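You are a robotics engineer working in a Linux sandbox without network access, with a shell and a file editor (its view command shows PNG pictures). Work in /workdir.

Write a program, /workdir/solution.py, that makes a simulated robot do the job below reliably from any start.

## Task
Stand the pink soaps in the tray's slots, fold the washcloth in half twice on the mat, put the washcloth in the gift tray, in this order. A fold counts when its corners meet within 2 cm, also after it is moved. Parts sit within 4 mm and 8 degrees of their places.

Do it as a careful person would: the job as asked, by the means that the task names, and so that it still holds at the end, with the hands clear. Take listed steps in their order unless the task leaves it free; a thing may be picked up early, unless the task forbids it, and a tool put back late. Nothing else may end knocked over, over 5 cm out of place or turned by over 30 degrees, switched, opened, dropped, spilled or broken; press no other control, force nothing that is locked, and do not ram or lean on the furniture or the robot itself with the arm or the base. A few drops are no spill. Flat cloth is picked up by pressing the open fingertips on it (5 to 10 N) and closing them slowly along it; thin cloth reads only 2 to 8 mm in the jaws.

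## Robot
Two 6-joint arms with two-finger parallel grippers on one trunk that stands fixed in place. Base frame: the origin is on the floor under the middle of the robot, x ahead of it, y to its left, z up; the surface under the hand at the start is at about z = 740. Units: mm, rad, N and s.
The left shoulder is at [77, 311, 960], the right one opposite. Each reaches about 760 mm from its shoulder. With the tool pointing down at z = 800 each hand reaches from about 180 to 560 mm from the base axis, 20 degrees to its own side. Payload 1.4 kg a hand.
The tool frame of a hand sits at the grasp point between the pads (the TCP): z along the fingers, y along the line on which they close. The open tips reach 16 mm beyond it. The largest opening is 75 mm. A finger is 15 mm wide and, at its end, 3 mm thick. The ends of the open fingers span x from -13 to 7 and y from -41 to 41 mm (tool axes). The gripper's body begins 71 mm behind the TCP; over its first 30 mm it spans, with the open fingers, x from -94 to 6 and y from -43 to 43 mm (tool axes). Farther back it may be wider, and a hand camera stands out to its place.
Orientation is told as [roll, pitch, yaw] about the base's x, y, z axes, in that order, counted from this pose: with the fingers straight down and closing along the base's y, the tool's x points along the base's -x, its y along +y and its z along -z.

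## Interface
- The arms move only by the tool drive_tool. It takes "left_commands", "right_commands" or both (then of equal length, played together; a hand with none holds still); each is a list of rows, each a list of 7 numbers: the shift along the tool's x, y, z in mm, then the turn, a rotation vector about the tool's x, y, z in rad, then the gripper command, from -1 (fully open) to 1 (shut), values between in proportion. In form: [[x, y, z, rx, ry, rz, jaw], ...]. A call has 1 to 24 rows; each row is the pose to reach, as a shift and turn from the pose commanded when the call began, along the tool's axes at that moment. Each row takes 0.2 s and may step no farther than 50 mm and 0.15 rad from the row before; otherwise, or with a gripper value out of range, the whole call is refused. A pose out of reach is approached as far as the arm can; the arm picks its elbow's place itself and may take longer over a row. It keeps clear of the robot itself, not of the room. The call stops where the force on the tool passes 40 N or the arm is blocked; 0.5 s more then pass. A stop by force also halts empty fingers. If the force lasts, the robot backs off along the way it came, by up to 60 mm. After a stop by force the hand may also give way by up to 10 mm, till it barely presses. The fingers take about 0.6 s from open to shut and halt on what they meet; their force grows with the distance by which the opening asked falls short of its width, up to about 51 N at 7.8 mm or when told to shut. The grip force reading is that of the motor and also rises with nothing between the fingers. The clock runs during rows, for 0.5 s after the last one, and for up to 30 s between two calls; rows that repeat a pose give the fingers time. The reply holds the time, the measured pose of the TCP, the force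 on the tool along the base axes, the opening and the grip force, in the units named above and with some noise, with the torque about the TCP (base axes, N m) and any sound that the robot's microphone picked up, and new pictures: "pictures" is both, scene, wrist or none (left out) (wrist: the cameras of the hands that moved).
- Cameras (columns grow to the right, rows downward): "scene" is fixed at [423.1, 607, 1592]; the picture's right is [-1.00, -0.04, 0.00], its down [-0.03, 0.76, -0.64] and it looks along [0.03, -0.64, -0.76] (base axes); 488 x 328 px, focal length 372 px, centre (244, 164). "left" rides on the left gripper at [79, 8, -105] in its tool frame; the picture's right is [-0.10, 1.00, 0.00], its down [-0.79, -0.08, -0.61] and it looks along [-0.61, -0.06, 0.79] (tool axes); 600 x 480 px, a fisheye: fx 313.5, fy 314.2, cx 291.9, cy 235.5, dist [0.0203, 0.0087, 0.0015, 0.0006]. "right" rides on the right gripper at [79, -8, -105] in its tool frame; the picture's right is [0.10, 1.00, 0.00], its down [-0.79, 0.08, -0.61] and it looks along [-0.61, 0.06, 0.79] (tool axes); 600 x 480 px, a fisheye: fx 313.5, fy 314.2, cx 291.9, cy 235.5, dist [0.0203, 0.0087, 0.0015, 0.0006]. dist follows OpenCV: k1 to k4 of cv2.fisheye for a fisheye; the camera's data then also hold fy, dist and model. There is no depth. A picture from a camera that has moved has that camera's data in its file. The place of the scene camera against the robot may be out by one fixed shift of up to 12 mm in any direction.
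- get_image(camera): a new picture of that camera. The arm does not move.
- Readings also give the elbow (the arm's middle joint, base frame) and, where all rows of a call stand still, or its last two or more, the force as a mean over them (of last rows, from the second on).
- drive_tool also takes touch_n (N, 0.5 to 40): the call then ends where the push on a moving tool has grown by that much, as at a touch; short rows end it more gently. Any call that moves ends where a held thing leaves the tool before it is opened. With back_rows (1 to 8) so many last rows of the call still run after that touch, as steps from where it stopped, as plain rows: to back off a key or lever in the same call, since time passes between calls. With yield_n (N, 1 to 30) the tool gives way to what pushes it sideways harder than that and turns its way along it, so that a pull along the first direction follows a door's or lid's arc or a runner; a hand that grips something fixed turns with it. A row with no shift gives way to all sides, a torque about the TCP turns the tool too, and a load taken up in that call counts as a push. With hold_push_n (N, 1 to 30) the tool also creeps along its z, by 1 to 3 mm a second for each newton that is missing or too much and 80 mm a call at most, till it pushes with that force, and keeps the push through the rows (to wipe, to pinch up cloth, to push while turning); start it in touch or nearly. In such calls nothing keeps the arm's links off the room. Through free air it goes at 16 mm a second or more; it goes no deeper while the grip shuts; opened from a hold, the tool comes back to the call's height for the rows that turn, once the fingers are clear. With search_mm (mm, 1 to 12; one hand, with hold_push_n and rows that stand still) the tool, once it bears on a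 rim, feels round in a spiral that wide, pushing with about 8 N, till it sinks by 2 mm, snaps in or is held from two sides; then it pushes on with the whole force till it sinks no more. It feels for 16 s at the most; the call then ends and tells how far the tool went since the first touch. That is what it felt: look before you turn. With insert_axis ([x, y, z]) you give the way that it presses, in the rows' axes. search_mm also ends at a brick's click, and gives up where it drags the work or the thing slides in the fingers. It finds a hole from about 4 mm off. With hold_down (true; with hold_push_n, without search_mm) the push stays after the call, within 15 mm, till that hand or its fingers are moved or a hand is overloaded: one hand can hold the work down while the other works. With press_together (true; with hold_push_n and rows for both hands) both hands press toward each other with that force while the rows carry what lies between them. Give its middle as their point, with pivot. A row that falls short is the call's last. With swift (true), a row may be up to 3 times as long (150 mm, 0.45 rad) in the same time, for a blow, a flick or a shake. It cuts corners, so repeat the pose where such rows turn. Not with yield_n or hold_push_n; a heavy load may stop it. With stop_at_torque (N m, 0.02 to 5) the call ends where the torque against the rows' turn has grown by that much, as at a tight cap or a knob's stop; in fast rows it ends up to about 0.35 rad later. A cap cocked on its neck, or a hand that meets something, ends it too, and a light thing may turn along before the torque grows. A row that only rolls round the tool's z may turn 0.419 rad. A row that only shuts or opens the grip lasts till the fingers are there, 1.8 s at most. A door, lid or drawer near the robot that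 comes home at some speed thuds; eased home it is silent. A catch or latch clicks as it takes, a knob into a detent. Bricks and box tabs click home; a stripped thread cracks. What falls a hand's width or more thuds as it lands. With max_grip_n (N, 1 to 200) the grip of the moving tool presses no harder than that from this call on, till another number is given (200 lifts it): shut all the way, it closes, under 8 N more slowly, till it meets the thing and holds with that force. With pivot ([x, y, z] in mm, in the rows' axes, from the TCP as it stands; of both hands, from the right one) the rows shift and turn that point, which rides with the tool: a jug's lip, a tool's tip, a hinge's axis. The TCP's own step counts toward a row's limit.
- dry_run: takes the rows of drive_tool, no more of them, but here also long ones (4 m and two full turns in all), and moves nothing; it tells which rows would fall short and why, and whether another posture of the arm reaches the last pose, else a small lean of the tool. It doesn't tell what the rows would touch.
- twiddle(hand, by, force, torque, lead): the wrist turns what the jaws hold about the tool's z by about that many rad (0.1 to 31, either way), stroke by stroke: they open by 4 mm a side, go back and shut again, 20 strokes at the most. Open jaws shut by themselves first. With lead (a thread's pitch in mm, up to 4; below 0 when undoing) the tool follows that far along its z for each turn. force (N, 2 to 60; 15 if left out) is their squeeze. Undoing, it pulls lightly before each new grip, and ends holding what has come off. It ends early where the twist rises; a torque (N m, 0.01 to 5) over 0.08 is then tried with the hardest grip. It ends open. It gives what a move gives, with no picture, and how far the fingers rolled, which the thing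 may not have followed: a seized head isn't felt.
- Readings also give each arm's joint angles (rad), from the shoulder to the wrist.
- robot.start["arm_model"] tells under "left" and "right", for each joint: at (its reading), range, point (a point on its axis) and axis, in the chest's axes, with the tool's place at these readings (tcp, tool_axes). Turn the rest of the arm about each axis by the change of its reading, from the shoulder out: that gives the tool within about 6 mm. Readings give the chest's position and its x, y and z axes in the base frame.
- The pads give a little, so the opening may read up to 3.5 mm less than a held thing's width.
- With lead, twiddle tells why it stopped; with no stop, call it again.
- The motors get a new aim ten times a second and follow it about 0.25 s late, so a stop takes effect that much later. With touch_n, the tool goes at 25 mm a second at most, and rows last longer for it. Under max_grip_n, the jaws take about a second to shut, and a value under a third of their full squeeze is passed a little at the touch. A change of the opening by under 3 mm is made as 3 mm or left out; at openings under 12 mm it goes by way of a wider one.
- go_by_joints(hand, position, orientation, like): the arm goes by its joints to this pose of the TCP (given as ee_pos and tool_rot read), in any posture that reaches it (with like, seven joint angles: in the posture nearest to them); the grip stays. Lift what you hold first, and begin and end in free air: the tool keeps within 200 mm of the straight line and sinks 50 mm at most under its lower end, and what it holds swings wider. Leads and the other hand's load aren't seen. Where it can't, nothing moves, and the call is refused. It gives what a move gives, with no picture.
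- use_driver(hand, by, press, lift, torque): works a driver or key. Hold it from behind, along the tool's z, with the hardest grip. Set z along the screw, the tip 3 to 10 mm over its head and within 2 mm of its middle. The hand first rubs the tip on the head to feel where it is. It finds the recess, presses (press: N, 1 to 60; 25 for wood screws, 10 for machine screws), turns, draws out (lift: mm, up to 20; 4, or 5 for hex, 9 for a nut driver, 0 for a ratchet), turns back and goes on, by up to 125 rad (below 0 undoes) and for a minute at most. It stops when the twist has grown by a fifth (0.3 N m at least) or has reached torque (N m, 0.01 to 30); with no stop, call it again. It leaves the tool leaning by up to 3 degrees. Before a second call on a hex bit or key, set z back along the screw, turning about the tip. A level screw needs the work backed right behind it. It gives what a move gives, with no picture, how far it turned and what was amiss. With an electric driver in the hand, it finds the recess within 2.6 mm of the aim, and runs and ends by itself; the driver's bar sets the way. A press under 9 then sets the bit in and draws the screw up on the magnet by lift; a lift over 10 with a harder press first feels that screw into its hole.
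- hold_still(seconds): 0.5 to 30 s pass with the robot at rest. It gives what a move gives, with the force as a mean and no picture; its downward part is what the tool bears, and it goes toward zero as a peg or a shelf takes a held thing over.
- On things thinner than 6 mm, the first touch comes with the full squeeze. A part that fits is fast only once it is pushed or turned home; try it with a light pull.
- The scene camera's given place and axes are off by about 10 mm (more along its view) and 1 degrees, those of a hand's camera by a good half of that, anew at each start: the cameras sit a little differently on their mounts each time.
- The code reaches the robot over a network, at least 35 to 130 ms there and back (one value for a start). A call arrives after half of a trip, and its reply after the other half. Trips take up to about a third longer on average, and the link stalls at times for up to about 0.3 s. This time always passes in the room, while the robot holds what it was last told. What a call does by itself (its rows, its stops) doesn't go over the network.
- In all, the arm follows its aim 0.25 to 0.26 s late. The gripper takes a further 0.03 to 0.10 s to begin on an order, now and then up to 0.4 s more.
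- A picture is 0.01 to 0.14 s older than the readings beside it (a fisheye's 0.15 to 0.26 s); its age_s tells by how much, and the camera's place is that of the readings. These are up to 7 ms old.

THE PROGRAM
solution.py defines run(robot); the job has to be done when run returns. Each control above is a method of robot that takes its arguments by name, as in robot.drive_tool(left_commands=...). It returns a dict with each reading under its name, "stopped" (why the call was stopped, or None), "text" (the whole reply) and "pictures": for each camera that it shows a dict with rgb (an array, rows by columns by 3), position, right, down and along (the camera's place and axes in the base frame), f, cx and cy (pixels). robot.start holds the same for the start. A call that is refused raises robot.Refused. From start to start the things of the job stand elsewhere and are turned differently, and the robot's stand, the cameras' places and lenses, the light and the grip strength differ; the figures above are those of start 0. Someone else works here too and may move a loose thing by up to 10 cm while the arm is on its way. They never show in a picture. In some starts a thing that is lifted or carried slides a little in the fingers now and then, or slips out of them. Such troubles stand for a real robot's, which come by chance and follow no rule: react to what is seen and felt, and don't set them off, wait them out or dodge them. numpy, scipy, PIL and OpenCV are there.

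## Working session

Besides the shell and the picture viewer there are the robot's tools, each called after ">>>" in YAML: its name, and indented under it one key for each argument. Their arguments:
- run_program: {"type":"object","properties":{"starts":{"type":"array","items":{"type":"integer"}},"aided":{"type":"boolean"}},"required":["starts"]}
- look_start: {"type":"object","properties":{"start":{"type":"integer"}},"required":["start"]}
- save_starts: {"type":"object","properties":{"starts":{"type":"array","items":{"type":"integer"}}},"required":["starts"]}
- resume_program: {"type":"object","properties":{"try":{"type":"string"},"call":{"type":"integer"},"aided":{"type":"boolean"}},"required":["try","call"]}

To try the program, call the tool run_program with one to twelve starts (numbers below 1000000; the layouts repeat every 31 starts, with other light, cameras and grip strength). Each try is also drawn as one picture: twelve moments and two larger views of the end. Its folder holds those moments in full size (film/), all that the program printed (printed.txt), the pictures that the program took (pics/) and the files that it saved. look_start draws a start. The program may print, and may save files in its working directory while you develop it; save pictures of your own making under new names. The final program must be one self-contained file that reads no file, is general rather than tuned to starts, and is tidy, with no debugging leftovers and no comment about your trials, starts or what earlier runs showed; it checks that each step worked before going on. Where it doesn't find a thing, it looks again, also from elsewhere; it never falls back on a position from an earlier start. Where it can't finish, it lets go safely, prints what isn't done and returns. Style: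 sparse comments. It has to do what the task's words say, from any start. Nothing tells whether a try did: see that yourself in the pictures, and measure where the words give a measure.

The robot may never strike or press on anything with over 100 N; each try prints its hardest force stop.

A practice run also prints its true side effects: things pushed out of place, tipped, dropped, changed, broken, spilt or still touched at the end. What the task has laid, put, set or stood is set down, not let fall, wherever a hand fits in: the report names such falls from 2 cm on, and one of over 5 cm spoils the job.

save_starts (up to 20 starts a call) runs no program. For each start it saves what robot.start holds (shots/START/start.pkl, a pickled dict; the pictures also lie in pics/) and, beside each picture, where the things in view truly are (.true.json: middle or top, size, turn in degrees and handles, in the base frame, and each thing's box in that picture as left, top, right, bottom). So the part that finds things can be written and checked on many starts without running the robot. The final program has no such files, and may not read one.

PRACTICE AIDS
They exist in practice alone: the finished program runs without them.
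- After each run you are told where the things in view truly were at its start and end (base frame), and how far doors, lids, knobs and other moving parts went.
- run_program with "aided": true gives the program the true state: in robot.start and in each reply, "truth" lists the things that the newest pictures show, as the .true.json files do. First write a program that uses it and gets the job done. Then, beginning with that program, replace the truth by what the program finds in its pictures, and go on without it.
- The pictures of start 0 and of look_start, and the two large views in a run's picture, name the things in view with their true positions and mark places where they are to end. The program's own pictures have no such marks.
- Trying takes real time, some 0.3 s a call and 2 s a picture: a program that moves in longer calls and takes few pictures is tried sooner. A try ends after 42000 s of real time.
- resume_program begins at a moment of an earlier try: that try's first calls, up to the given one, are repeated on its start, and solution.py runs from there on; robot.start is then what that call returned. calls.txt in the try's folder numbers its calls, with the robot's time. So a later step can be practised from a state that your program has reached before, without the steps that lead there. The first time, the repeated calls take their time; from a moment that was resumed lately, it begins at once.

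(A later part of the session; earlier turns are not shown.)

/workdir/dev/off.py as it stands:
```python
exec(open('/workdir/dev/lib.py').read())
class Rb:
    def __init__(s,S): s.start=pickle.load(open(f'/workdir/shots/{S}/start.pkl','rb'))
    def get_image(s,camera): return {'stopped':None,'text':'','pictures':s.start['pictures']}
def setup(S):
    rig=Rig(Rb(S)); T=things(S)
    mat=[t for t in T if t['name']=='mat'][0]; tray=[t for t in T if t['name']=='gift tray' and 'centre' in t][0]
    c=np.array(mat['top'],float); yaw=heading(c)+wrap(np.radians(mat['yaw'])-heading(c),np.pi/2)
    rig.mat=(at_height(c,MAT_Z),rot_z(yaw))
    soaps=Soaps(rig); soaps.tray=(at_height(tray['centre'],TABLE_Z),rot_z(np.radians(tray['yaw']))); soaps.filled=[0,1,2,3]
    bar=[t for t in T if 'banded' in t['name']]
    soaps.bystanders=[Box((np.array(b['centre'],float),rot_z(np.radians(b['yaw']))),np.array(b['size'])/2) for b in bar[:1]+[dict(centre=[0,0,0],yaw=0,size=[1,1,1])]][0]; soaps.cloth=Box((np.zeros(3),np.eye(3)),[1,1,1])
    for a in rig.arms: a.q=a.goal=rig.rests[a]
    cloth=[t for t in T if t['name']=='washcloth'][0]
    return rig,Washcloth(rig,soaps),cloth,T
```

```bash
cd /workdir; cat src/d_soaps.py
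```

```text
# ---------------------------------------------------------------- planning the soaps' ways

HOVER = 60.0
SOAP_GRIP_N = 30
GRASP_KINDS = [(across, lean) for across, leans in enumerate([range(-50, 66, 5), range(-90, 91, 5)]) for lean in np.radians(leans)]
# The turns that leave a soap as it is.
TWINS = np.array([rot_y(a) @ rot_z(b) for a in np.arange(4) * np.pi / 2 for b in (0, np.pi)])


def grasp_on_soap(across, lean):
    """The tool's pose in the soap's frame, with the fingers on its broad faces or across its width."""
    R = hand_turn(across * np.pi / 2, lean)
    return min(20, 46 * (np.pi / 2 - abs(lean))) * UP - 9 * R[:, 2] * [1, 1, 0], R


def grasp_width(across):
    return 2 * SOAP_HALF[1 - across]


def slot_pose(tray, index):
    """Where a soap is when it stands in a slot."""
    return compose(tray, (np.array([SLOT_X, SLOT_YS[index], TRAY_FLOOR + SOAP_HALF[2]]), np.eye(3)))


def tray_box(tray):
    return Box(compose(tray, (UP * TRAY_HEIGHT / 2, np.eye(3))), [*TRAY_HALF, TRAY_HEIGHT / 2])


def tray_parts(tray):
    """The tray's walls and the block with its slots."""
    parts = [((-127, 0), (3, TRAY_HALF[1])), ((93, 0), (37, TRAY_HALF[1]))] + [((0, y), (TRAY_HALF[0], 3)) for y in (-101, 101)]
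    return [Box(compose(tray, (np.array([*middle, TRAY_HEIGHT / 2]), np.eye(3))), [*half, TRAY_HEIGHT / 2]) for middle, half in parts]


def grasp_costs(rig, arm, places, grasp, width, things):
    """How awkward a grasp is at each twin of each place of a soap."""
    twins = np.array([place[1] for place in places])[:, None] @ TWINS
    p, R = compose((np.array([place[0] for place in places])[:, None], twins), grasp)
    tried = (R[..., 2, 2] < -0.41) & ((twins[..., 2, 2] > 0.6) | (np.abs(twins[..., 2, 1]) > 0.5))
    low, high = (arm.joints((p[tried] + z * UP, R[tried])) for z in (0, HOVER))
    margin = np.minimum(joint_margin(low), joint_margin(high))
    costs, fine = np.full(tried.shape, np.inf), margin > 0.04
    tried[tried] = fine
    if fine.any():
        things = [*things, rig.waiting(rig.other(arm))]
        centres, radii = arm.body(low[fine], width + 20, NO_LOAD)
        room = np.minimum(rig.room((centres + np.where(radii > 0, 0, 9)[:, None] * UP, radii), things),
                          rig.room(arm.body(high[fine], width + 20, NO_LOAD), things))
        cost = 0.6 * np.arccos(np.minimum(-R[tried][:, 2, 2], 1)) ** 2 + 8 * np.maximum(0.3 - margin[fine], 0) + 0.4 * np.maximum(9 - room, 0)
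        costs[tried] = np.where(room > 3, cost + width / 300, np.inf)
    return costs


def reach_costs(rig, trays):
    """How awkward the worst slot is to get at, for each of some poses of the tray."""
    slots = [slot_pose(tray, i) for tray in trays for i in range(len(SLOT_YS))]
    rims = [Box(tray_box(trays[0]).pose, [900, 900, TRAY_HEIGHT / 2])]
    costs = [grasp_costs(rig, arm, slots, grasp_on_soap(*kind), grasp_width(kind[0]), rims).min(1) for arm in rig.arms for kind in GRASP_KINDS]
    return np.min(costs, axis=0).reshape(len(trays), -1).max(1)


def resting_places(mat, things):
    """Free, level places on the bench where a soap can be stood or laid on its way."""
    places = []
    for x, y in itertools.product(np.arange(-130, 240, 35), np.arange(-400, 300, 35)):
        centre, edge = to_world(mat, [x, y, 0]), max(abs(x), abs(y)) - MAT_HALF
        if abs(edge) > 32 and all(thing.gap(at_height(centre, 750)) > 52 for thing in things):
            floor = at_height(centre, MAT_Z if edge < 0 else TABLE_Z)
            places += [(floor + SOAP_HALF[2] * UP, rot_z(yaw)) for yaw in np.arange(6) * np.pi / 6]
            places += [(floor + SOAP_HALF[1] * UP, rot_z(yaw) @ rot_x(np.pi / 2)) for yaw in np.arange(3) * np.pi / 6]
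    return places


class Ways:
    """The easiest ways into one slot, straight or by setting a soap down and taking it anew."""

    def __init__(self, rig, slot, things):
        self.rig, self.things = rig, things
        self.places = [slot] + resting_places(rig.mat, things)
        self.grasps = [(arm, grasp_on_soap(*kind), grasp_width(kind[0])) for arm in rig.arms for kind in GRASP_KINDS]
        costs = np.array([grasp_costs(rig, arm, self.places, *rest, things).min(1) for arm, *rest in self.grasps])
        self.from_place = np.r_[0.0, np.full(len(self.places) - 1, np.inf)]
        for _ in range(3):
            self.from_place[1:] = 2.0 + (costs[:, 1:] + (costs + self.from_place).min(1)[:, None]).min(0)
        self.from_grasp = (costs + self.from_place).min(1)

    def pick(self, soap, things, blocked):
        """The whole cost, the arm, the twin of the soap's pose, the grasp on that and its width. Poses like the blocked ones cost more."""
        costs = np.array([grasp_costs(self.rig, arm, [soap], *rest, things)[0] for arm, *rest in self.grasps])
        costs += self.from_grasp[:, None]
        turns = soap[1] @ TWINS @ np.array([grasp[1] for _, grasp, _ in self.grasps])[:, None]
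        for p, R in blocked:
            costs += 3 * (norm(p - soap[0]) < 60) * ((turns * R).sum((-1, -2)) > 2.3)
        index, twin = np.unravel_index(costs.argmin(), costs.shape)
        arm, grasp, width = self.grasps[index]
        return costs.min(), arm, (soap[0], soap[1] @ TWINS[twin]), grasp, width

    def place(self, arm, grasp, width):
        """Where to put a soap that is held so, and whether that is the slot; None if nowhere."""
        costs = grasp_costs(self.rig, arm, self.places, grasp, width, self.things) + np.minimum(self.from_place, 50)[:, None]
        index, twin = np.unravel_index(costs.argmin(), costs.shape)
        centre, R = self.places[index]
        return ((centre, R @ TWINS[twin]), index == 0) if np.isfinite(costs.min()) else None


# ---------------------------------------------------------------- the soaps

SLOT_DEPTH = TRAY_HEIGHT - TRAY_FLOOR
# A soap stands either on its slot's floor or, wedged, well over this height above it.
SEATED = 5.5
SLOT_SEARCH = [(0, 0), (0, 0), (2.5, 0), (-2.5, 0), (0, 2), (0, -2), (5, 0), (-5, 0), (2.5, 2), (-2.5, -2), (2.5, -2), (-2.5, 2)]


class Soaps:
    """Stands the soaps in the tray's slots."""

    def __init__(self, rig):
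        self.rig = rig
        self.tray = self.cloth = self.bystanders = self.scene = None
        self.held = self.grasp = self.pattern = None
        self.filled, self.loose, self.blocked = [], [], []
        self.drawn = np.zeros(4)

    def run(self):
        surprises = 0
        self.take_stock()
        while len(self.filled) < len(SLOT_YS):
            try:
                self.advance()
                if len(self.filled) == len(SLOT_YS):
                    self.inspect_tray()
            except Surprise as surprise:
                note('SURPRISE', surprise)  #dev
                surprises += 1
                if surprises > 14:
                    raise Trouble(str(surprise))
                self.take_stock()

    def boxes(self, without=None):
        soaps = [slot_pose(self.tray, i) for i in self.filled] + [soap for soap in self.loose if soap is not without]
        return [Box(soap, SOAP_HALF) for soap in soaps]

    def things(self, without=None):
        return [tray_box(self.tray), self.cloth, self.bystanders, *self.boxes(without)]

    def solids(self, without=None):
        """The things without the cloth, and with the tray hollow."""
        return [*tray_parts(self.tray), self.bystanders, *self.boxes(without)]

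    def inspect_tray(self):
        """Find the tray and see that the filled slots still are; gives the views taken."""
        rig = self.rig
        rig.park(*rig.arms)
        self.scene = rig.scene_view()
        views = [self.scene]
        first = find_tray(views, self.tray, self.filled)
        spots = [pose[0] for pose in (first and first.pose, self.tray) if pose]
        for spot in spots + [to_world(rig.mat, [x, -290, 0]) for x in (0, 150, -100)]:
            close = rig.look(rig.right, at_height(spot, 765), 320, 3, 140)
            views += close
            fit = find_tray(close, self.tray, self.filled) if close else None
            keep_views('tray', views, fit and fit.pose)  #dev
            if fit:
                snap_fit('tray', fit, 260, 1)  #dev
                self.tray = fit.pose
                self.filled = [i for i in self.filled if self.slot_is_covered(close, i)]
                note('tray', show_pose(self.tray), fit.support, fit.in_sight, self.filled)  #dev
                rig.park(*rig.arms)
                return views
        raise Trouble("the tray was not found")

    def check_tray(self):
        """Inspect the tray if the scene camera shows wood in other places than it did."""
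        views, points = (self.scene, self.rig.scene_view()), Grid(self.tray[0], 220, 4).points(TABLE_Z + TRAY_HEIGHT / 2)
        clear = np.all([view.look_up(view.open * view.lit * (1 - view.yellow()), points) > 0.9 for view in views], axis=0)
        before, now = (view.look_up(view.wood(), points) for view in views)
        changed = ndimage.binary_opening(clear & (np.abs(now - before) > 0.7), iterations=1)
        note('  tray?', changed.sum(), (clear & (before > 0.5)).sum())  #dev
        if changed.sum() > 150:
            self.inspect_tray()

    def recount(self):
        """See that the soaps still stand in their slots."""
        views = self.rig.look(self.rig.right, at_height(self.tray[0], 765), 320, 3, 140)
        self.filled = [i for i in self.filled if self.slot_is_covered(views, i)]
        if len(self.filled) < len(SLOT_YS):
            raise Trouble("a soap has left its slot")

    def refit_tray(self, view, filled):
        return Fit([view], functools.partial(tray_model, filled=filled), self.tray, [4, 4, 1.5, 0.005, 0.005, 0.02], (10, 6, 4, 3, 3))

    def confirm_tray(self, view):
        """The tray's pose as a close view shows it."""
        fit = self.refit_tray(view, self.filled)
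        note('tray seen', diff(fit.pose, self.tray), fit.support, fit.in_sight)  #dev
        if fit.support < max(25, 0.25 * fit.in_sight):
            raise Surprise("the tray is no longer where it was")
        return fit.pose

    def slot_view(self, slot, slant):
        rig, soap = self.rig, slot_pose(self.tray, slot)
        arm = rig.nearer_arm(soap[0])
        side = at_height(slant * unit(arm_base(arm.side)[:2] - soap[0][:2]), 1)
        return rig.look_from(arm, soap[0], unit(side), Box(soap, SOAP_HALF + 15).corners(), 815)

    def rise(self, view, slot):
        """How far from its proper height the soap in a slot stands; the slot's depth if it doesn't show in it."""
        home = slot_pose(self.refit_tray(view, self.filled + [slot]).pose, slot)
        fits = [Fit([view], soap_top_model, shifted(home, z * UP), [1, 0.7, 8, 0.02, 0.03, 0.02], (10, 7, 4, 3, 3), home[1])
                for z in (0, SLOT_DEPTH / 2, SLOT_DEPTH)]
        fit = max(fits, key=lambda fit: fit.support)
        keep_views('rise', [view], self.tray, self.filled, slot)  #dev
        note('  rise', slot, diff(fit.pose, home), [(round(f.pose[0][2] - home[0][2], 1), int(f.support), int(f.in_sight)) for f in fits])  #dev
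        return abs(fit.pose[0][2] - home[0][2]) if fit.support >= 22 else SLOT_DEPTH

    def stands_out(self, view, slot):
        """Whether the soap in a slot shows beyond its proper outline, as one that is wedged on a corner does from above."""
        home = slot_pose(self.refit_tray(view, self.filled + [slot]).pose, slot)
        rest = view.without([Box(soap, SOAP_HALF + 1) for soap in (home, *[box.pose for box in self.boxes()])])
        points = to_world(home, np.array(list(itertools.product(np.arange(-42, 43, 2), [0], np.arange(0, 52, 2)))))
        beyond = view.look_up(soap_mask(view, norm(view.pose[0] - home[0])) * rest.open, points[None]).mean()
        keep_views('above', [view], self.tray, self.filled, slot)  #dev
        note('  beyond', slot, '%.3f' % beyond, to_local(home, view.pose[0]))  #dev
        return beyond > 0.025

    def is_seated(self, slot, view=None):
        low = view and self.rise(view, slot) < SEATED or self.rise(self.slot_view(slot, 1), slot) < SEATED
        return low and not self.stands_out(self.slot_view(slot, 0), slot)

    def slot_is_covered(self, views, index):
        soap = slot_pose(self.tray, index)
        points = to_world(soap, np.array(list(itertools.product((-20, 0, 20), (-7, 7), (8, 22)))))[None]
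        cover = hull(views, [soap_mask(view, norm(view.pose[0] - soap[0])) for view in views], points, 0.5).mean()
        note('  slot cover', index, cover)  #dev
        return cover > 0.65

    def take_stock(self):
        rig = self.rig
        views = self.inspect_tray()
        outlooks = [(rig.left, -80, 270), (rig.left, 90, 260), (rig.left, 0, 60), (rig.right, 120, -60), (rig.right, -80, -200), (rig.left, 0, 420)]
        for count, (arm, x, y) in enumerate(outlooks):
            rig.park(rig.other(arm))
            views += rig.look(arm, to_world(rig.mat, [x, y, 20]), 330, 2, 110)
            if count and self.find_loose(views):
                break
        keep_views('stock', views, self.tray, self.loose)  #dev
        note('heaps', [int(h.mask.sum() * 25) for h in (self.cloth, self.bystanders)])  #dev

    def find_loose(self, views):
        """Find the things on the bench; whether all soaps are accounted for then."""
        self.cloth = find_heap(views, [view.yellow() for view in views], 785)
        self.bystanders = find_heap(views, [without_holes(view.green() * view.open) for view in views], 772)
        self.loose = [soap for soap in find_soaps(views) if self.is_plain_case(soap)]
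        while len(self.boxes()) + (self.held is not None) < len(SLOT_YS):
            stray = self.seek_stray(views)
            if stray is None:
                return False
            slots = [i for i in range(len(SLOT_YS)) if norm(stray[0] - slot_pose(self.tray, i)[0]) < 8 and i not in self.filled]
            if slots and self.is_seated(slots[0]):
                self.filled += slots
            else:
                self.loose.append(stray)
        return True

    def is_on_tray(self, soap):
        return tray_box(self.tray).gap(at_height(soap[0], 750)) < 8

    def is_plain_case(self, soap):
        """Whether a soap seems to rest on the bare bench, at a place where no grasp has failed."""
        return not self.is_on_tray(soap) and self.cloth.gap(at_height(soap[0], 750)) > 30 and all(norm(soap[0] - p) > 40 for p, _ in self.blocked)

    def seek_stray(self, views):
        """Have a close look at what is pink in some views and none of the known soaps; its pose if it is a soap."""
        place = pinkest_place([view.without(self.boxes()) for view in views])
        if place is None:
            return None
        arm, around, close = self.rig.nearer_arm(place), Box((place, np.eye(3)), [42, 42, 30]).corners(), []
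        for bearing in heading(arm_base(arm.side) - place) + np.arange(4) * np.pi / 2:
            with contextlib.suppress(Surprise):
                close.append(self.rig.look_from(arm, place, unit(at_height(direction(bearing), 1.2)), around, 815))
        keep_views('stray', close, [box.pose for box in self.boxes()], place, truth('guest soap'))  #dev
        return find_stray([view.without(self.boxes()) for view in close])

    def advance(self):
        """Bring one soap into a slot, or a step nearer to it."""
        rig = self.rig
        if not self.loose and self.held is None:
            raise Surprise("no more soaps were found")
        if self.held is None and reach_costs(rig, [self.tray])[0] > 1.5:
            self.draw_tray_nearer()
        empty = sorted(set(range(len(SLOT_YS))) - set(self.filled), key=lambda i: -norm(slot_pose(self.tray, i)[0] - arm_base(-1)))
        # A soap that has fallen on the tray may bar the slots, so it goes first.
        first = max(filter(self.is_on_tray, self.loose), key=lambda soap: soap[0][2], default=None)
        choice = [first] if first else self.loose
        for obstacles, slot in itertools.product((self.things, self.solids), empty):
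            ways = Ways(rig, slot_pose(self.tray, slot), self.things(first))
            if self.held is not None:
                break
            picks = [ways.pick(soap, obstacles(soap), self.blocked) for soap in choice]
            best = int(np.argmin([pick[0] for pick in picks]))
            if np.isfinite(picks[best][0]):
                note('PICK slot', slot, picks[best][0], picks[best][1].name, show_pose(picks[best][2]), picks[best][4], np.degrees(np.arccos(-picks[best][3][1][2, 2])))  #dev
                self.loose = [soap for soap in self.loose if soap is not choice[best]]
                self.take(*picks[best][1:])
                ways.things = self.things()
                break
        else:
            raise Trouble("no soap can be brought to the slots that are still empty")
        arm, width, in_hand = self.held
        target = ways.place(arm, inverse(in_hand), width) or ways.place(arm, self.grasp, width)
        if target is None:
            raise Trouble("there is nowhere to put the soap that is held")
        note('PLACE', show_pose(target[0]), target[1])  #dev
        if target[1]:
            self.insert(target[0], slot)
        else:
            self.set_down(target[0])

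    def draw_tray_nearer(self):
        """Draw the tray by a wall, as little as it takes for the hands to reach all its slots."""
        rig, steps = self.rig, np.arange(-60, 61, 10)
        frame = np.r_[self.tray[0][:2], heading(self.tray[1][:, 0]), 1]
        moves = np.array(list(itertools.product(steps, steps, np.radians([-20, -10, 0, 10, 20]), [0])))
        rims = placed(frame + moves, rim(TRAY_HALF, 30, 0)[0], TABLE_Z + 15)[..., :3]
        on_mat = np.maximum(MAT_HALF - np.abs(to_local(rig.mat, rims)[..., :2]).max(-1), 0).max(-1)
        trays = [(at_height(goal, self.tray[0][2]), rot_z(goal[2])) for goal in frame + moves]
        in_all = self.drawn + moves
        costs = reach_costs(rig, trays) + (norm(in_all[:, :2]) / 40) ** 6 + (in_all[:, 2] / 0.36) ** 6 + np.abs(moves[:, 2]) + on_mat / 20
        costs += 0.6 * moves.any(1)
        room = rig.room((rims, 0), [self.cloth, self.bystanders] + [Box(soap, SOAP_HALF) for soap in self.loose], floor=0)
        best = np.argmin(np.where(room > 5, costs, np.inf))
        x, y = TRAY_HALF - TRAY_WALL / 2
        walls = [(-x, 0, 0, 0)] + [(BED_X, side * y, 0, np.pi / 2) for side in (-1, 1)]
        tasks = [Task(arm, WALL_GRIP, *placed([frame, frame + moves[best]], [wall], TABLE_Z + 15)) for arm in rig.arms for wall in walls]
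        plan = best_plan(rig, tasks, [task.cost() for task in tasks], lambda task: [task], self.things()[1:])
        note('DRAW TRAY', moves[best], costs[best], plan and plan[2])  #dev
        if plan and moves[best].any():
            arm = plan[1].arm
            start, end = zip(*fingers_at(plan[2][arm]))
            rig.park(rig.other(arm))
            rig.swing({arm: arm.joints(shifted(start, HOVER * UP))}, {arm: WALL_GRIP.opening})
            self.confirm_tray(rig.view(arm))
            self.grip(arm, start, TRAY_WALL)
            rig.follow({arm: [end]}, 8)
            rig.stay([arm], 4, {arm: WALL_GRIP.opening})
            self.withdraw(arm, end)
            self.tray = trays[best]
            self.take_stock()
            self.drawn += [*(self.tray[0][:2] - frame[:2]), wrap(heading(self.tray[1][:, 0]) - frame[2]), 0]

    def take(self, arm, soap, grasp, width):
        rig = self.rig
        rig.park(rig.other(arm))
        rig.swing({arm: arm.joints(shifted(compose(soap, grasp), HOVER * UP))}, {arm: width + 20})
        view = rig.view(arm)
        fit = fit_resting_soap([view], soap, 4, (14, 9, 6, 4, 3, 3))
        keep_views('hover', [view], soap)  #dev
        if fit is None or norm(fit.pose[0] - soap[0]) > 12:
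            self.blocked.append(compose(soap, grasp))
            raise Surprise("a soap is no longer where it was")
        note('hover', diff(fit.pose, soap), fit.support, fit.in_sight, fit.cover)  #dev
        soap = fit.pose
        pose = compose(soap, grasp)
        self.grip(arm, pose, width)
        close = rig.view(arm)
        keep_views('closed', [close], arm.pose, soap, grasp)  #dev
        guess = Pattern(view, soap).follow(close, compose(arm.pose, self.squared(compose(inverse(arm.pose), soap), grasp)), arm.pose[1], turns=False)
        fit = Fit([close.unmasked()], soap_model, guess, [0.7, 0.5, 0.7, 0.003, 0.004, 0.003], (4, 3, 3), arm.pose[1])
        note('in hand', diff(fit.pose, soap), fit.support)  #dev
        self.grasp, self.pattern = grasp, Pattern(close, fit.pose)
        self.hold(arm, width, compose(inverse(arm.pose), fit.pose))
        self.withdraw(arm, pose)
        self.check_grip()

    def grip(self, arm, pose, width):
        rig = self.rig
        rig.settle({arm: shifted(pose, 32 * UP)}, 1.5)
        if rig.miss(arm, pose) > 8 or not rig.follow({arm: [pose]}, 14) or arm.pose[0][2] > pose[0][2] + 9:
            self.blocked.append(pose)
            self.withdraw(arm, pose)
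            raise Surprise("the fingers met something on their way down")
        rig.stay([arm], 6, {arm: [0] * 6}, max_grip_n=SOAP_GRIP_N)
        note('gripped', arm.width, diff(arm.pose, pose))  #dev
        if abs(arm.width - width + 1) > 4:
            self.blocked.append(pose)
            rig.stay([arm], 3, {arm: min(arm.width + 20, FULL_OPENING)})
            self.withdraw(arm, pose)
            raise Surprise("the fingers missed what they were to take")

    @staticmethod
    def squared(in_hand, grasp):
        """A soap's pose in the hand once the fingers have centred it and turned it to their faces."""
        ideal = inverse(grasp)[1]
        return in_hand[0] * [1, 0, 1], rot_y(rotvec(in_hand[1] @ ideal.T)[1]) @ ideal

    def hold(self, arm, width, in_hand):
        self.held, arm.load = (arm, width, in_hand), Box(in_hand, SOAP_HALF).corners()

    def withdraw(self, arm, pose):
        self.rig.follow({arm: [shifted(pose, HOVER * UP)]}, 18, pushes={arm: np.zeros(3)})

    def check_grip(self):
        arm, width, _ = self.held
        if abs(arm.width - width + 1) > 4:
            self.held, arm.load = None, NO_LOAD
            self.rig.stay([arm], 3, {arm: FULL_OPENING})
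            raise Surprise("a soap slipped out of the fingers")

    def measure_held(self):
        """Look at the soap in the hand; gives the view."""
        self.check_grip()
        arm, width, in_hand = self.held
        view = self.rig.view(arm)
        keep_views('over', [view], arm.pose, in_hand, self.tray)  #dev
        self.hold(arm, width, compose(inverse(arm.pose), self.pattern.follow(view, compose(arm.pose, in_hand), arm.pose[1])))
        return view

    def hover_over(self, target):
        """Carry the soap over a place and look at both."""
        arm, _, in_hand = self.held
        self.rig.swing({arm: arm.joints(shifted(compose(target, inverse(in_hand)), HOVER * UP))})
        return self.measure_held()

    def let_go(self, pose):
        arm, width, _ = self.held
        self.rig.stay([arm], 4, {arm: width + 14}, {arm: np.zeros(3)})
        self.held, arm.load = None, NO_LOAD
        self.withdraw(arm, pose)

    def set_down(self, target):
        rig, arm = self.rig, self.held[0]
        view = self.hover_over(target)
        around = Grid(target[0], 30, 3).points(TABLE_Z + 2)
        if view.look_up((1 - view.plain()) * view.lit * view.open, around).mean() > 0.2:
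            raise Surprise("something lies where a soap was to be put")
        pose = compose(target, inverse(self.held[2]))
        rig.follow({arm: [shifted(pose, 10 * UP)]}, 18)
        rig.follow({arm: [pose]}, 6, pushes={arm: -2.5 * UP})
        soap = compose(arm.pose, self.held[2])
        note('stood', diff(soap, target))  #dev
        self.let_go(pose)
        self.loose.append((at_height(soap[0], target[0][2]), rot_z(rotvec(soap[1] @ target[1].T)[2]) @ target[1]))

    def set_aside(self):
        """Set a soap that is still held down on a free place."""
        if self.held is not None:
            arm, width, in_hand = self.held
            places = resting_places(self.rig.mat, self.things())
            costs = grasp_costs(self.rig, arm, places, inverse(in_hand), width, self.things())
            index, twin = np.unravel_index(costs.argmin(), costs.shape)
            if np.isfinite(costs.min()):
                self.set_down((places[index][0], places[index][1] @ TWINS[twin]))

    def insert(self, target, slot):
        arm = self.held[0]
        for offset in SLOT_SEARCH:
            tray = self.confirm_tray(self.hover_over(target))
            place = compose(compose(tray, compose(inverse(self.tray), target)), (np.array([*offset, 0.0]), np.eye(3)))
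            pose = compose(place, inverse(self.held[2]))
            if self.lower_into_slot(arm, pose):
                break
            self.withdraw(arm, pose)
        else:
            self.set_aside()
            raise Surprise("a soap does not go into its slot")
        self.check_grip()
        self.let_go(pose)
        if not self.is_seated(slot, self.rig.view(arm)):
            raise Surprise("a soap is wedged in its slot")
        self.filled.append(slot)

    def lower_into_slot(self, arm, pose):
        """Whether the soap gets past the slot's rim and down to its floor."""
        rig = self.rig
        rig.settle({arm: shifted(pose, (SLOT_DEPTH + 5) * UP)}, 0.7, 4)
        if rig.miss(arm, pose) > 8:
            return False
        for height, push, slack in ((SLOT_DEPTH - 12, 0, 6.5), (0, 3, 5)):
            went = rig.follow({arm: [shifted(pose, height * UP)]}, 6, pushes={arm: -push * UP})
            note('seated' if push else 'entering', arm.pose[0] - pose[0], arm.force)  #dev
            if not went or arm.pose[0][2] > pose[0][2] + height + slack:
                return False
        return True
```

```bash
cd /workdir; cat dev/ed.py; cat dev/build.py; cat exp/e46.py; ls runs | tail -12; grep -n -i "stop" runs/086_start144/calls.txt | head; grep -n -i "stop" runs/086_start145/calls.txt | head; head -5 runs/086_start144/calls.txt
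```

```text
def sub(f,a,b):
    f='/workdir/src/'+f if '/' not in f else f
    s=open(f).read(); assert s.count(a)==1,(f,a,s.count(a)); open(f,'w').write(s.replace(a,b))
def between(f,a,b,new):
    f='/workdir/src/'+f if '/' not in f else f
    s=open(f).read(); assert s.count(a)==1,(f,a,s.count(a)); i=s.index(a); j=s.index(b,i+len(a)); open(f,'w').write(s[:i]+new+s[j:])
import sys,glob,re
mode=sys.argv[1] if len(sys.argv)>1 else 'dev'
parts=[open(f).read() for f in sorted(glob.glob('/workdir/src/*.py'))]
src=''.join(parts)
if mode=='final':
    src='\n'.join(l for l in src.split('\n') if not l.rstrip().endswith('#dev')).rstrip()+'\n'
else:
    src+='\n'+open('/workdir/dev/hooks.py').read()
    if mode!='dev': src+='\n'+open(mode).read()
compile(src,'solution.py','exec'); open('/workdir/solution.py','w').write(src)
import symtable,builtins
top=symtable.symtable(src,'s','exec'); known={s.get_name() for s in top.get_symbols() if s.is_assigned() or s.is_imported() or s.is_namespace()}|set(dir(builtins)); used=set()
def walk(t):
    for s in t.get_symbols():
        if s.is_global() and s.is_referenced():
            used.add(s.get_name())
            if s.get_name() not in known: print('UNDEFINED',s.get_name(),'in',t.get_name(),t.get_lineno())
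    for c in t.get_children(): walk(c)
walk(top)
attrs=set(re.findall(r'def (\w+)',src))|set(re.findall(r'\.(\w+)\b(?=[^\n(]*=)',src))|set(re.findall(r'__dict__|source',src))
for m in set(re.findall(r'\b(?:self|rig|arm|grip|outline|w)\.(\w+)',src))-attrs: print('ATTR?',m)
if mode=='final':
    for n in sorted(set(re.findall(r'def (\w+)',src))|{k for k in known if k.isupper()}):
        if len(re.findall(r'\b'+n+r'\b',src))==1 and n not in ('run','__init__'): print('UNUSED',n)
def run(robot):
    rig=Rig(robot); cal=pickle.load(open('/workdir/ck/cal_469.5_674.2_1356.7.pkl','rb'))
    for a in rig.arms: a.__dict__.update(cal[a.name])
    rig.mat=cal['scene'][2]; tray=pickle.load(open('/workdir/ck/tray_482.2_645.3_1351.1.pkl','rb'))[0]; a=rig.right
    look=np.radians([8,30,71,60,110,-62.]); P=a.pose_at(look); out=unit(at_height(P[0]-arm_base(-1),0))
    Q=np.array([a.joints(shifted(P,s*out)) for s in np.arange(0,220,0.5)])
    def at(deg): return Q[np.abs(Q[:,2]-np.radians(deg)).argmin()]
    shots=[]
    def shoot(tag): shots.append((tag,_T['t'],rig.picture('right'),a.q,a.way[0]))
    def go(deg,rows):
        q0=a.goal; ok=rig.play({a:[q0+(at(deg)-q0)*t for t in np.linspace(0,1,rows+1)[1:]]}); shoot('-> %d in %d %s'%(deg,rows,ok))
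    def wait(n):
        for k in range(n): rig.call('hold_still',seconds=0.5); shoot('   wait')
    rig.call('hold_still',seconds=2); rig.swing({a:look}); shoot('look')
    go(28,10); wait(2); go(45,3); wait(3)
    go(28,4); wait(2); go(45,12); wait(1); go(71,5); wait(1)
    go(28,10); wait(2); go(71,7); wait(3)
    go(28,10); go(71,7); wait(2)
    go(37,10); wait(2); go(71,6); wait(1)
    for tag,t,p,q,way in shots:
        v=View(p,a.camera_pose(given_pose(p),q,way),a.white,a.hidden); f=find_tray([v],tray,[0,1,2,3]); best=None
        for g in ([f.pose] if f else [])+[shifted(tray,np.array(d,float)) for d in itertools.product((-50,0,50),(-50,0,50),(-50,0))][:0 if f else 99]:
            h=Fit([v],functools.partial(tray_model,filled=[0,1,2,3]),g,[60,60,60,.2,.2,.2],(30,20,14,12,8,6,4,3,3))
            if best is None or h.support>best.support: best=h
        true=compose(compose(tray,inverse(best.pose)),a.pose_at(q,way))
        note(tag,'t %.1f'%t,np.degrees(q).round(1),'hand off by',(true[0]-a.pose_at(q,way)[0]).round(),np.degrees(rotvec(true[1]@a.pose_at(q,way)[1].T)).round(1),best.support)
085_start142
086_start144
086_start145
086_start150
086_start151
086_start152
087_start152
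088_start150
089_start144
090_start144
091_start144
092_start144
1 0.1 s get_image
2 0.2 s get_image
3 0.3 s get_image
4 1.3 s drive_tool
5 4.0 s drive_tool
```

```bash
cd /workdir; cat dev/hooks.py; cat dev/t80.py; cat dev/sum.py
```

```text
import pickle, os, time
np.set_printoptions(precision=2,suppress=True,linewidth=220)
_T={'t':0.0,'n':0,'k':0}
def note(*a):
    s=' '.join(f'{x:.2f}' if isinstance(x,(float,np.floating)) else str(x) for x in a)
    if '/runs/' in os.getcwd():
        with open('log.txt','a') as f: f.write(f"[{_T['n']} {_T['t']:.0f}s] {s}\n")
    else: print(s)
def keep(name,obj):
    if '/runs/' in os.getcwd():
        _T['k']+=1
        with open(f"k{_T['k']:03d}_{name}.pkl",'wb') as f: pickle.dump(obj,f)
def bgr(view): return np.clip(view.rgb[:,:,::-1]*190/view.level,0,255).astype(np.uint8)
def show_fit(fit,k=2,crop=False):
    out=[]
    for v in dict.fromkeys(m[0] for m in fit.marks):
        im=cv2.resize(bgr(v),None,fx=k,fy=k,interpolation=cv2.INTER_CUBIC)
        for m in fit.marks:
            if m[0] is not v: continue
            for a,b,f in zip(*m[1:]):
                if np.abs(a).max()>2000: continue
                cv2.circle(im,tuple(np.int32((a*k+(k-1)/2)*8)),7,(0,255,0) if f else (255,80,0),-1,cv2.LINE_AA,3)
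                if f: cv2.circle(im,tuple(np.int32((b*k+(k-1)/2)*8)),5,(0,0,255),-1,cv2.LINE_AA,3)
        if crop:
            P=np.vstack([m[1] for m in fit.marks if m[0] is v]); c=np.int32((P.min(0)+P.max(0))/2*k); r=int(crop*k)
            c=np.clip(c,0,im.shape[1::-1]); im=np.pad(im,((r,r),(r,r),(0,0)))[c[1]:c[1]+2*r,c[0]:c[0]+2*r]
        out.append(im)
    return out
def snap(name,im):
    if '/runs/' in os.getcwd():
        _T['k']+=1; cv2.imwrite(f"d{_T['k']:03d}_{name}.jpg",im,[cv2.IMWRITE_JPEG_QUALITY,88])
def calibrated(robot):
    rig=Rig(robot); key='/workdir/ck/cal_%s.pkl'%('_'.join('%.1f'%v for v in rig.scene_pose[0]))
    if os.path.exists(key):
        d=pickle.load(open(key,'rb'))
        for a in rig.arms: a.__dict__.update(d[a.name])
        rig.scene_pose,rig.scene_white,mat=d['scene']; rig.mat=mat
        for a in rig.arms:
            if robot.start[a.name+'_gripper_force']>15: a.jaw=0
        if robot.start['time_s']<1: rig.stay(rig.arms,2,{a:75 for a in rig.arms}); rig.park(*rig.arms)
    else:
        Survey(rig).run(); mat=rig.mat
        d={a.name:{k:getattr(a,k) for k in ('errors','white','hidden','tips','mounts')} for a in rig.arms}; d['scene']=(rig.scene_pose,rig.scene_white,mat)
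        pickle.dump(d,open(key,'wb'))
    return rig,mat
def truth(name,key=None):
    return [t for t in (_T.get('truth') or []) if t['name']==name and (key is None or key in t)]
def shot(rig,tag,cams=('scene','left','right')):
    ims=[]
    for c in cams[::-1]:
        im=rig.picture(c)['rgb'][:,:,::-1]
        if c=='scene': im=cv2.resize(im[40:,90:400],None,fx=480/288,fy=480/288,interpolation=cv2.INTER_CUBIC)[:480]
        else: im=im[:400,60:540]; im=np.pad(im,((0,80),(0,0),(0,0)))
        ims.append(np.clip(im*(200/np.percentile(im,90)),0,255).astype(np.uint8))
    im=np.ascontiguousarray(np.hstack(ims[::-1])); cv2.putText(im,tag,(5,20),0,0.7,(0,0,255),2); snap(tag,im)
    t=truth('washcloth')
    note(tag,*[(a.name[0],np.round(a.pose[0]).astype(int).tolist(),round(a.width,1),np.round(a.force).astype(int).tolist()) for a in rig.arms],*([np.int32(t[0]['own_corners']).tolist(),t[0].get('lies_open'),t[0].get('top_z')] if t else []))
def snap_fit(tag,fit,crop=False,k=2):
    if _T.get('fits'):
        ims=show_fit(fit,k,crop); h=max(i.shape[0] for i in ims); im=np.hstack([np.pad(i,((0,h-i.shape[0]),(0,0),(0,0))) for i in ims])
        cv2.putText(im,'%s %d/%d'%(tag,fit.support,fit.in_sight),(5,20),0,0.6,(0,0,255),2); snap(tag,im); _T.setdefault('ims',[]).append(im)
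def keep_views(tag,views,*more): keep(tag,([v.source for v in views],*more))
def show_pose(p): return np.r_[p[0],np.degrees(heading(p[1][:,0]))]
def diff(a,b): return np.r_[to_local(b,a[0]),np.degrees(rotvec(b[1].T@a[1]))]
_MATS=[[x,y,0] for x in (388,438,488) for y in (-90,-40,10)]+[[423,-338,0],[387,-303,0]]
def true_corners(rig,fresh=True):
    if not _T.get('truth'): return None
    if fresh: rig.picture('scene')
    t=truth('washcloth')
    if not t: return None
    off=at_height(rig.mat[0]-min(_MATS,key=lambda p:norm(p-at_height(rig.mat[0],0))),0)
    return np.array(t[0]['own_corners'])+off
def cloth_truth(rig):
    C=true_corners(rig)
    if C is None: return ''
    fr=_T.get('frame')
    if fr is not None:
        D=C[:,:2]-fr[:2]; u=direction(fr[2]); C=np.c_[D@u,fr[3]*(D@(u[::-1]*[-1,1])),C[:,2]]
    return 'C '+' '.join('(%.0f,%.0f,%.0f)'%(c[0],c[1],c[2]-MAT_Z) for c in C)+' span %.0f'%max(norm((a-b)[:2]) for a in C for b in C)
def outline_picture(o,views):
    pts=o.grid.points(o.z); ims=[]
    for v in views:
        im=np.ascontiguousarray(v.look_up(bgr(v),pts))
        cv2.polylines(im,[np.int32((o.contour-o.grid.origin)/o.grid.step)[:,::-1]],True,(255,0,0),1)
        for p,h,d in o.corners():
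            a=np.int32((p[:2]-o.grid.origin)/o.grid.step)[::-1]; cv2.circle(im,tuple(map(int,a)),4,(0,0,255),1)
        im=np.ascontiguousarray(im[::-1,::-1])
        for p,h,d in o.corners():
            a=np.array(o.grid.shape)[::-1]-np.int32((p[:2]-o.grid.origin)/o.grid.step)[::-1]; cv2.putText(im,'%.1f'%d,(int(a[0])+5,int(a[1])),0,0.5,(0,0,255),1)
        ims.append(im[66:-66,66:-66])
    return np.hstack(ims)
def snap_outline(o,views): snap('outline',outline_picture(o,views))
def resumed(robot):
    rig,mat=calibrated(robot); soaps=Soaps(rig); key='/workdir/ck/tray_%s.pkl'%('_'.join('%.1f'%v for v in rig.scene_pose[0]))
    if os.path.exists(key): soaps.tray,soaps.filled,heaps=pickle.load(open(key,'rb'))
    else:
        import json,re
        S=int(re.search(r'start(\d+)',os.getcwd()).group(1))%31
        t=[x for c in ('scene','right','left') for x in json.load(open(f'/workdir/shots/{S}/pics/000_{c}.true.json'))['things'] if x['name']=='gift tray' and 'centre' in x][0]
        turn=[v for k,v in t.items() if 'turn' in k or 'yaw' in k][0]
        soaps.tray=(np.array(t.get('centre',t.get('top')),float),rot_z(np.radians(turn))); soaps.filled=[0,1,2,3]
        soaps.take_stock(); heaps=[h.__dict__|{'grid':h.grid.__dict__} for h in (soaps.cloth,soaps.bystanders)]; pickle.dump((soaps.tray,soaps.filled,heaps),open(key,'wb'))
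    for i,h in enumerate(heaps):
        g=Grid.__new__(Grid); g.__dict__.update(h['grid']); heaps[i]=Heap(g,h['mask'],h['top'])
    soaps.cloth,soaps.bystanders=heaps
    soaps.scene=rig.scene_view()
    return rig,Washcloth(rig,soaps)
def collect(w,frame,corner,z,tag):
    rig=w.rig; place=placed(frame,[[*corner,0,0]],z)[0,:3]; arm=w.nearer_arm(place); views=[]; got=[]
    for u,v in ((0,0),(0.29,0.29),(0,1.0),(0.71,0.71),(1.2,0)):
        d=placed(frame,[[u*np.sign(corner[0]),v*np.sign(corner[1]),1,0]],0)[0,:3]-at_height(frame,0)
        views.append(rig.look_from(arm,place,unit(d))); e=views[-1].pose[0]
        got.append(np.r_[(in_frame(frame,e[:2])-corner)*np.sign(corner)/(e[2]-z),norm(e-place)/100].round(1).tolist())
    keep_views('rim_'+tag,views,frame,corner,z,true_corners(rig)); note('collected',tag,got)
def local_corners(rig,frame): return in_frame(frame,true_corners(rig)[:,:2])
def true_near(rig,frame,corner):
    C=true_corners(rig,False)
    if C is None: return ''
    L=np.c_[in_frame(frame,C[:,:2]),C[:,2]-MAT_Z]; L=L[norm(L[:,:2]-corner)<70]
    return 'true '+' '.join('(%.0f,%.0f,%.0f)'%tuple(c) for c in L[np.argsort(L[:,2])])
def cloth_only(robot):
    rig,mat=calibrated(robot); soaps=Soaps(rig); soaps.take_stock(); loose=soaps.loose
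    return rig,Washcloth(rig,soaps)
exec(open('/workdir/dev/off.py').read())
_n=[]
def note(*a): _n.append(a)
rnd=np.random.default_rng(0)
for S in map(int,sys.argv[1:]):
    t0=time.time(); rig,w,cloth,T=setup(S)
    flats,costs=w.flat_places()
    plan=w.plan_first_fold(flats[0])
    if not plan: print(S,'no fold 1'); continue
    half=moved(plan[1][:4],hand=plan[1][8]); res=[]
    for k in range(10):
        h=moved(half,*rnd.normal(size=3)*[5,4,0.02]*(k>0))
        c=w.finishing_costs(h[None]).ravel()
        p=best_plan(rig,rig.arms,c,lambda arm:[second_fold(arm,h,0)],w.soaps.solids(),IF_NEED_BE_NARROWLY); a=_n[-1][5] if p else 'X'
        q=moved(moved(h,across=-CLOTH_HALF/2),*rnd.normal(size=3)*[4,4,0.05]*(k>0))
        beds,askew=w.beds(q[3]); c=stowing_cost(rig.right,q,beds,w.soaps.tray)+askew
        p=best_plan(rig,beds,c,lambda bed:[into_tray(rig.right,q,bed,w.soaps.tray)],w.soaps.solids(),IF_NEED_BE_NARROWLY)
        res.append('%s/%s(%.1f)'%(a,_n[-1][5] if p else 'X',p[0] if p else 0))
    print(S,'cost %.1f'%plan[0],' '.join(res),'%.0fs'%(time.time()-t0),flush=True)
# one line per try
import glob,re,sys
for pat in sys.argv[1:]:
  for f in sorted(glob.glob('/workdir/runs/%s*/log.txt'%pat)):
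    L=open(f).read().split('\n'); ev=[]
    for l in L:
        m=re.match(r'\[(\d+) (\d+)s\] (.*)',l)
        if not m: continue
        t=m.group(3); sp=re.search(r'span (\d+)',t); sp=sp.group(1) if sp else ''
        if t.startswith('SOAPS DONE'): ev.append('soaps@%s/%ss'%m.group(1,2))
        elif t.startswith('SPREAD'): ev.append('S')
        elif t.startswith('DRAG'): ev.append('D')
        elif t.startswith('PART'): ev.append('p')
        elif t.startswith('FOLD 1'): ev.append('F1@'+m.group(1))
        elif t.startswith('FOLD 2'): ev.append('F2')
        elif t.startswith('stroked'): ev.append('~')
        elif t.startswith('QUARTER'): ev.append('Q'+sp)
        elif t.startswith('  spread'): ev.append('(%s)'%t.split()[1])
        elif t.startswith('STOW'): ev.append('stow%s@%s'%(sp,m.group(1)))
        elif t.startswith('IN TRAY'): ev.append('T'+sp)
        elif t.startswith('patted'): ev.append('P'+sp)
        elif t.startswith('UNFOLD'): ev.append('UNFOLD@'+m.group(1))
        elif t.startswith('SURPRISE'): ev.append('<%s>'%' '.join(t.split()[1:])[:38])
        elif t.startswith('  !'): ev.append('!')
        elif t.startswith(('JAMMED','SITS HIGH','DRAW TRAY')): ev.append(t[:9].strip())
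        elif t.startswith('CLOTH DONE'): ev.append('DONE %s z%s'%(sp,sorted(int(z) for z in re.findall(r',(-?\d+)\)',t))))
        elif t.startswith('TROUBLE'): ev.append(t[:60])
    out=[]
    for e in ev:
        if out and out[-1][0]==e: out[-1][1]+=1
        else: out.append([e,1])
    print(f.split('/')[-2].replace('_start','_'),' '.join(e+('x%d'%n if n>1 else '') for e,n in out))
```

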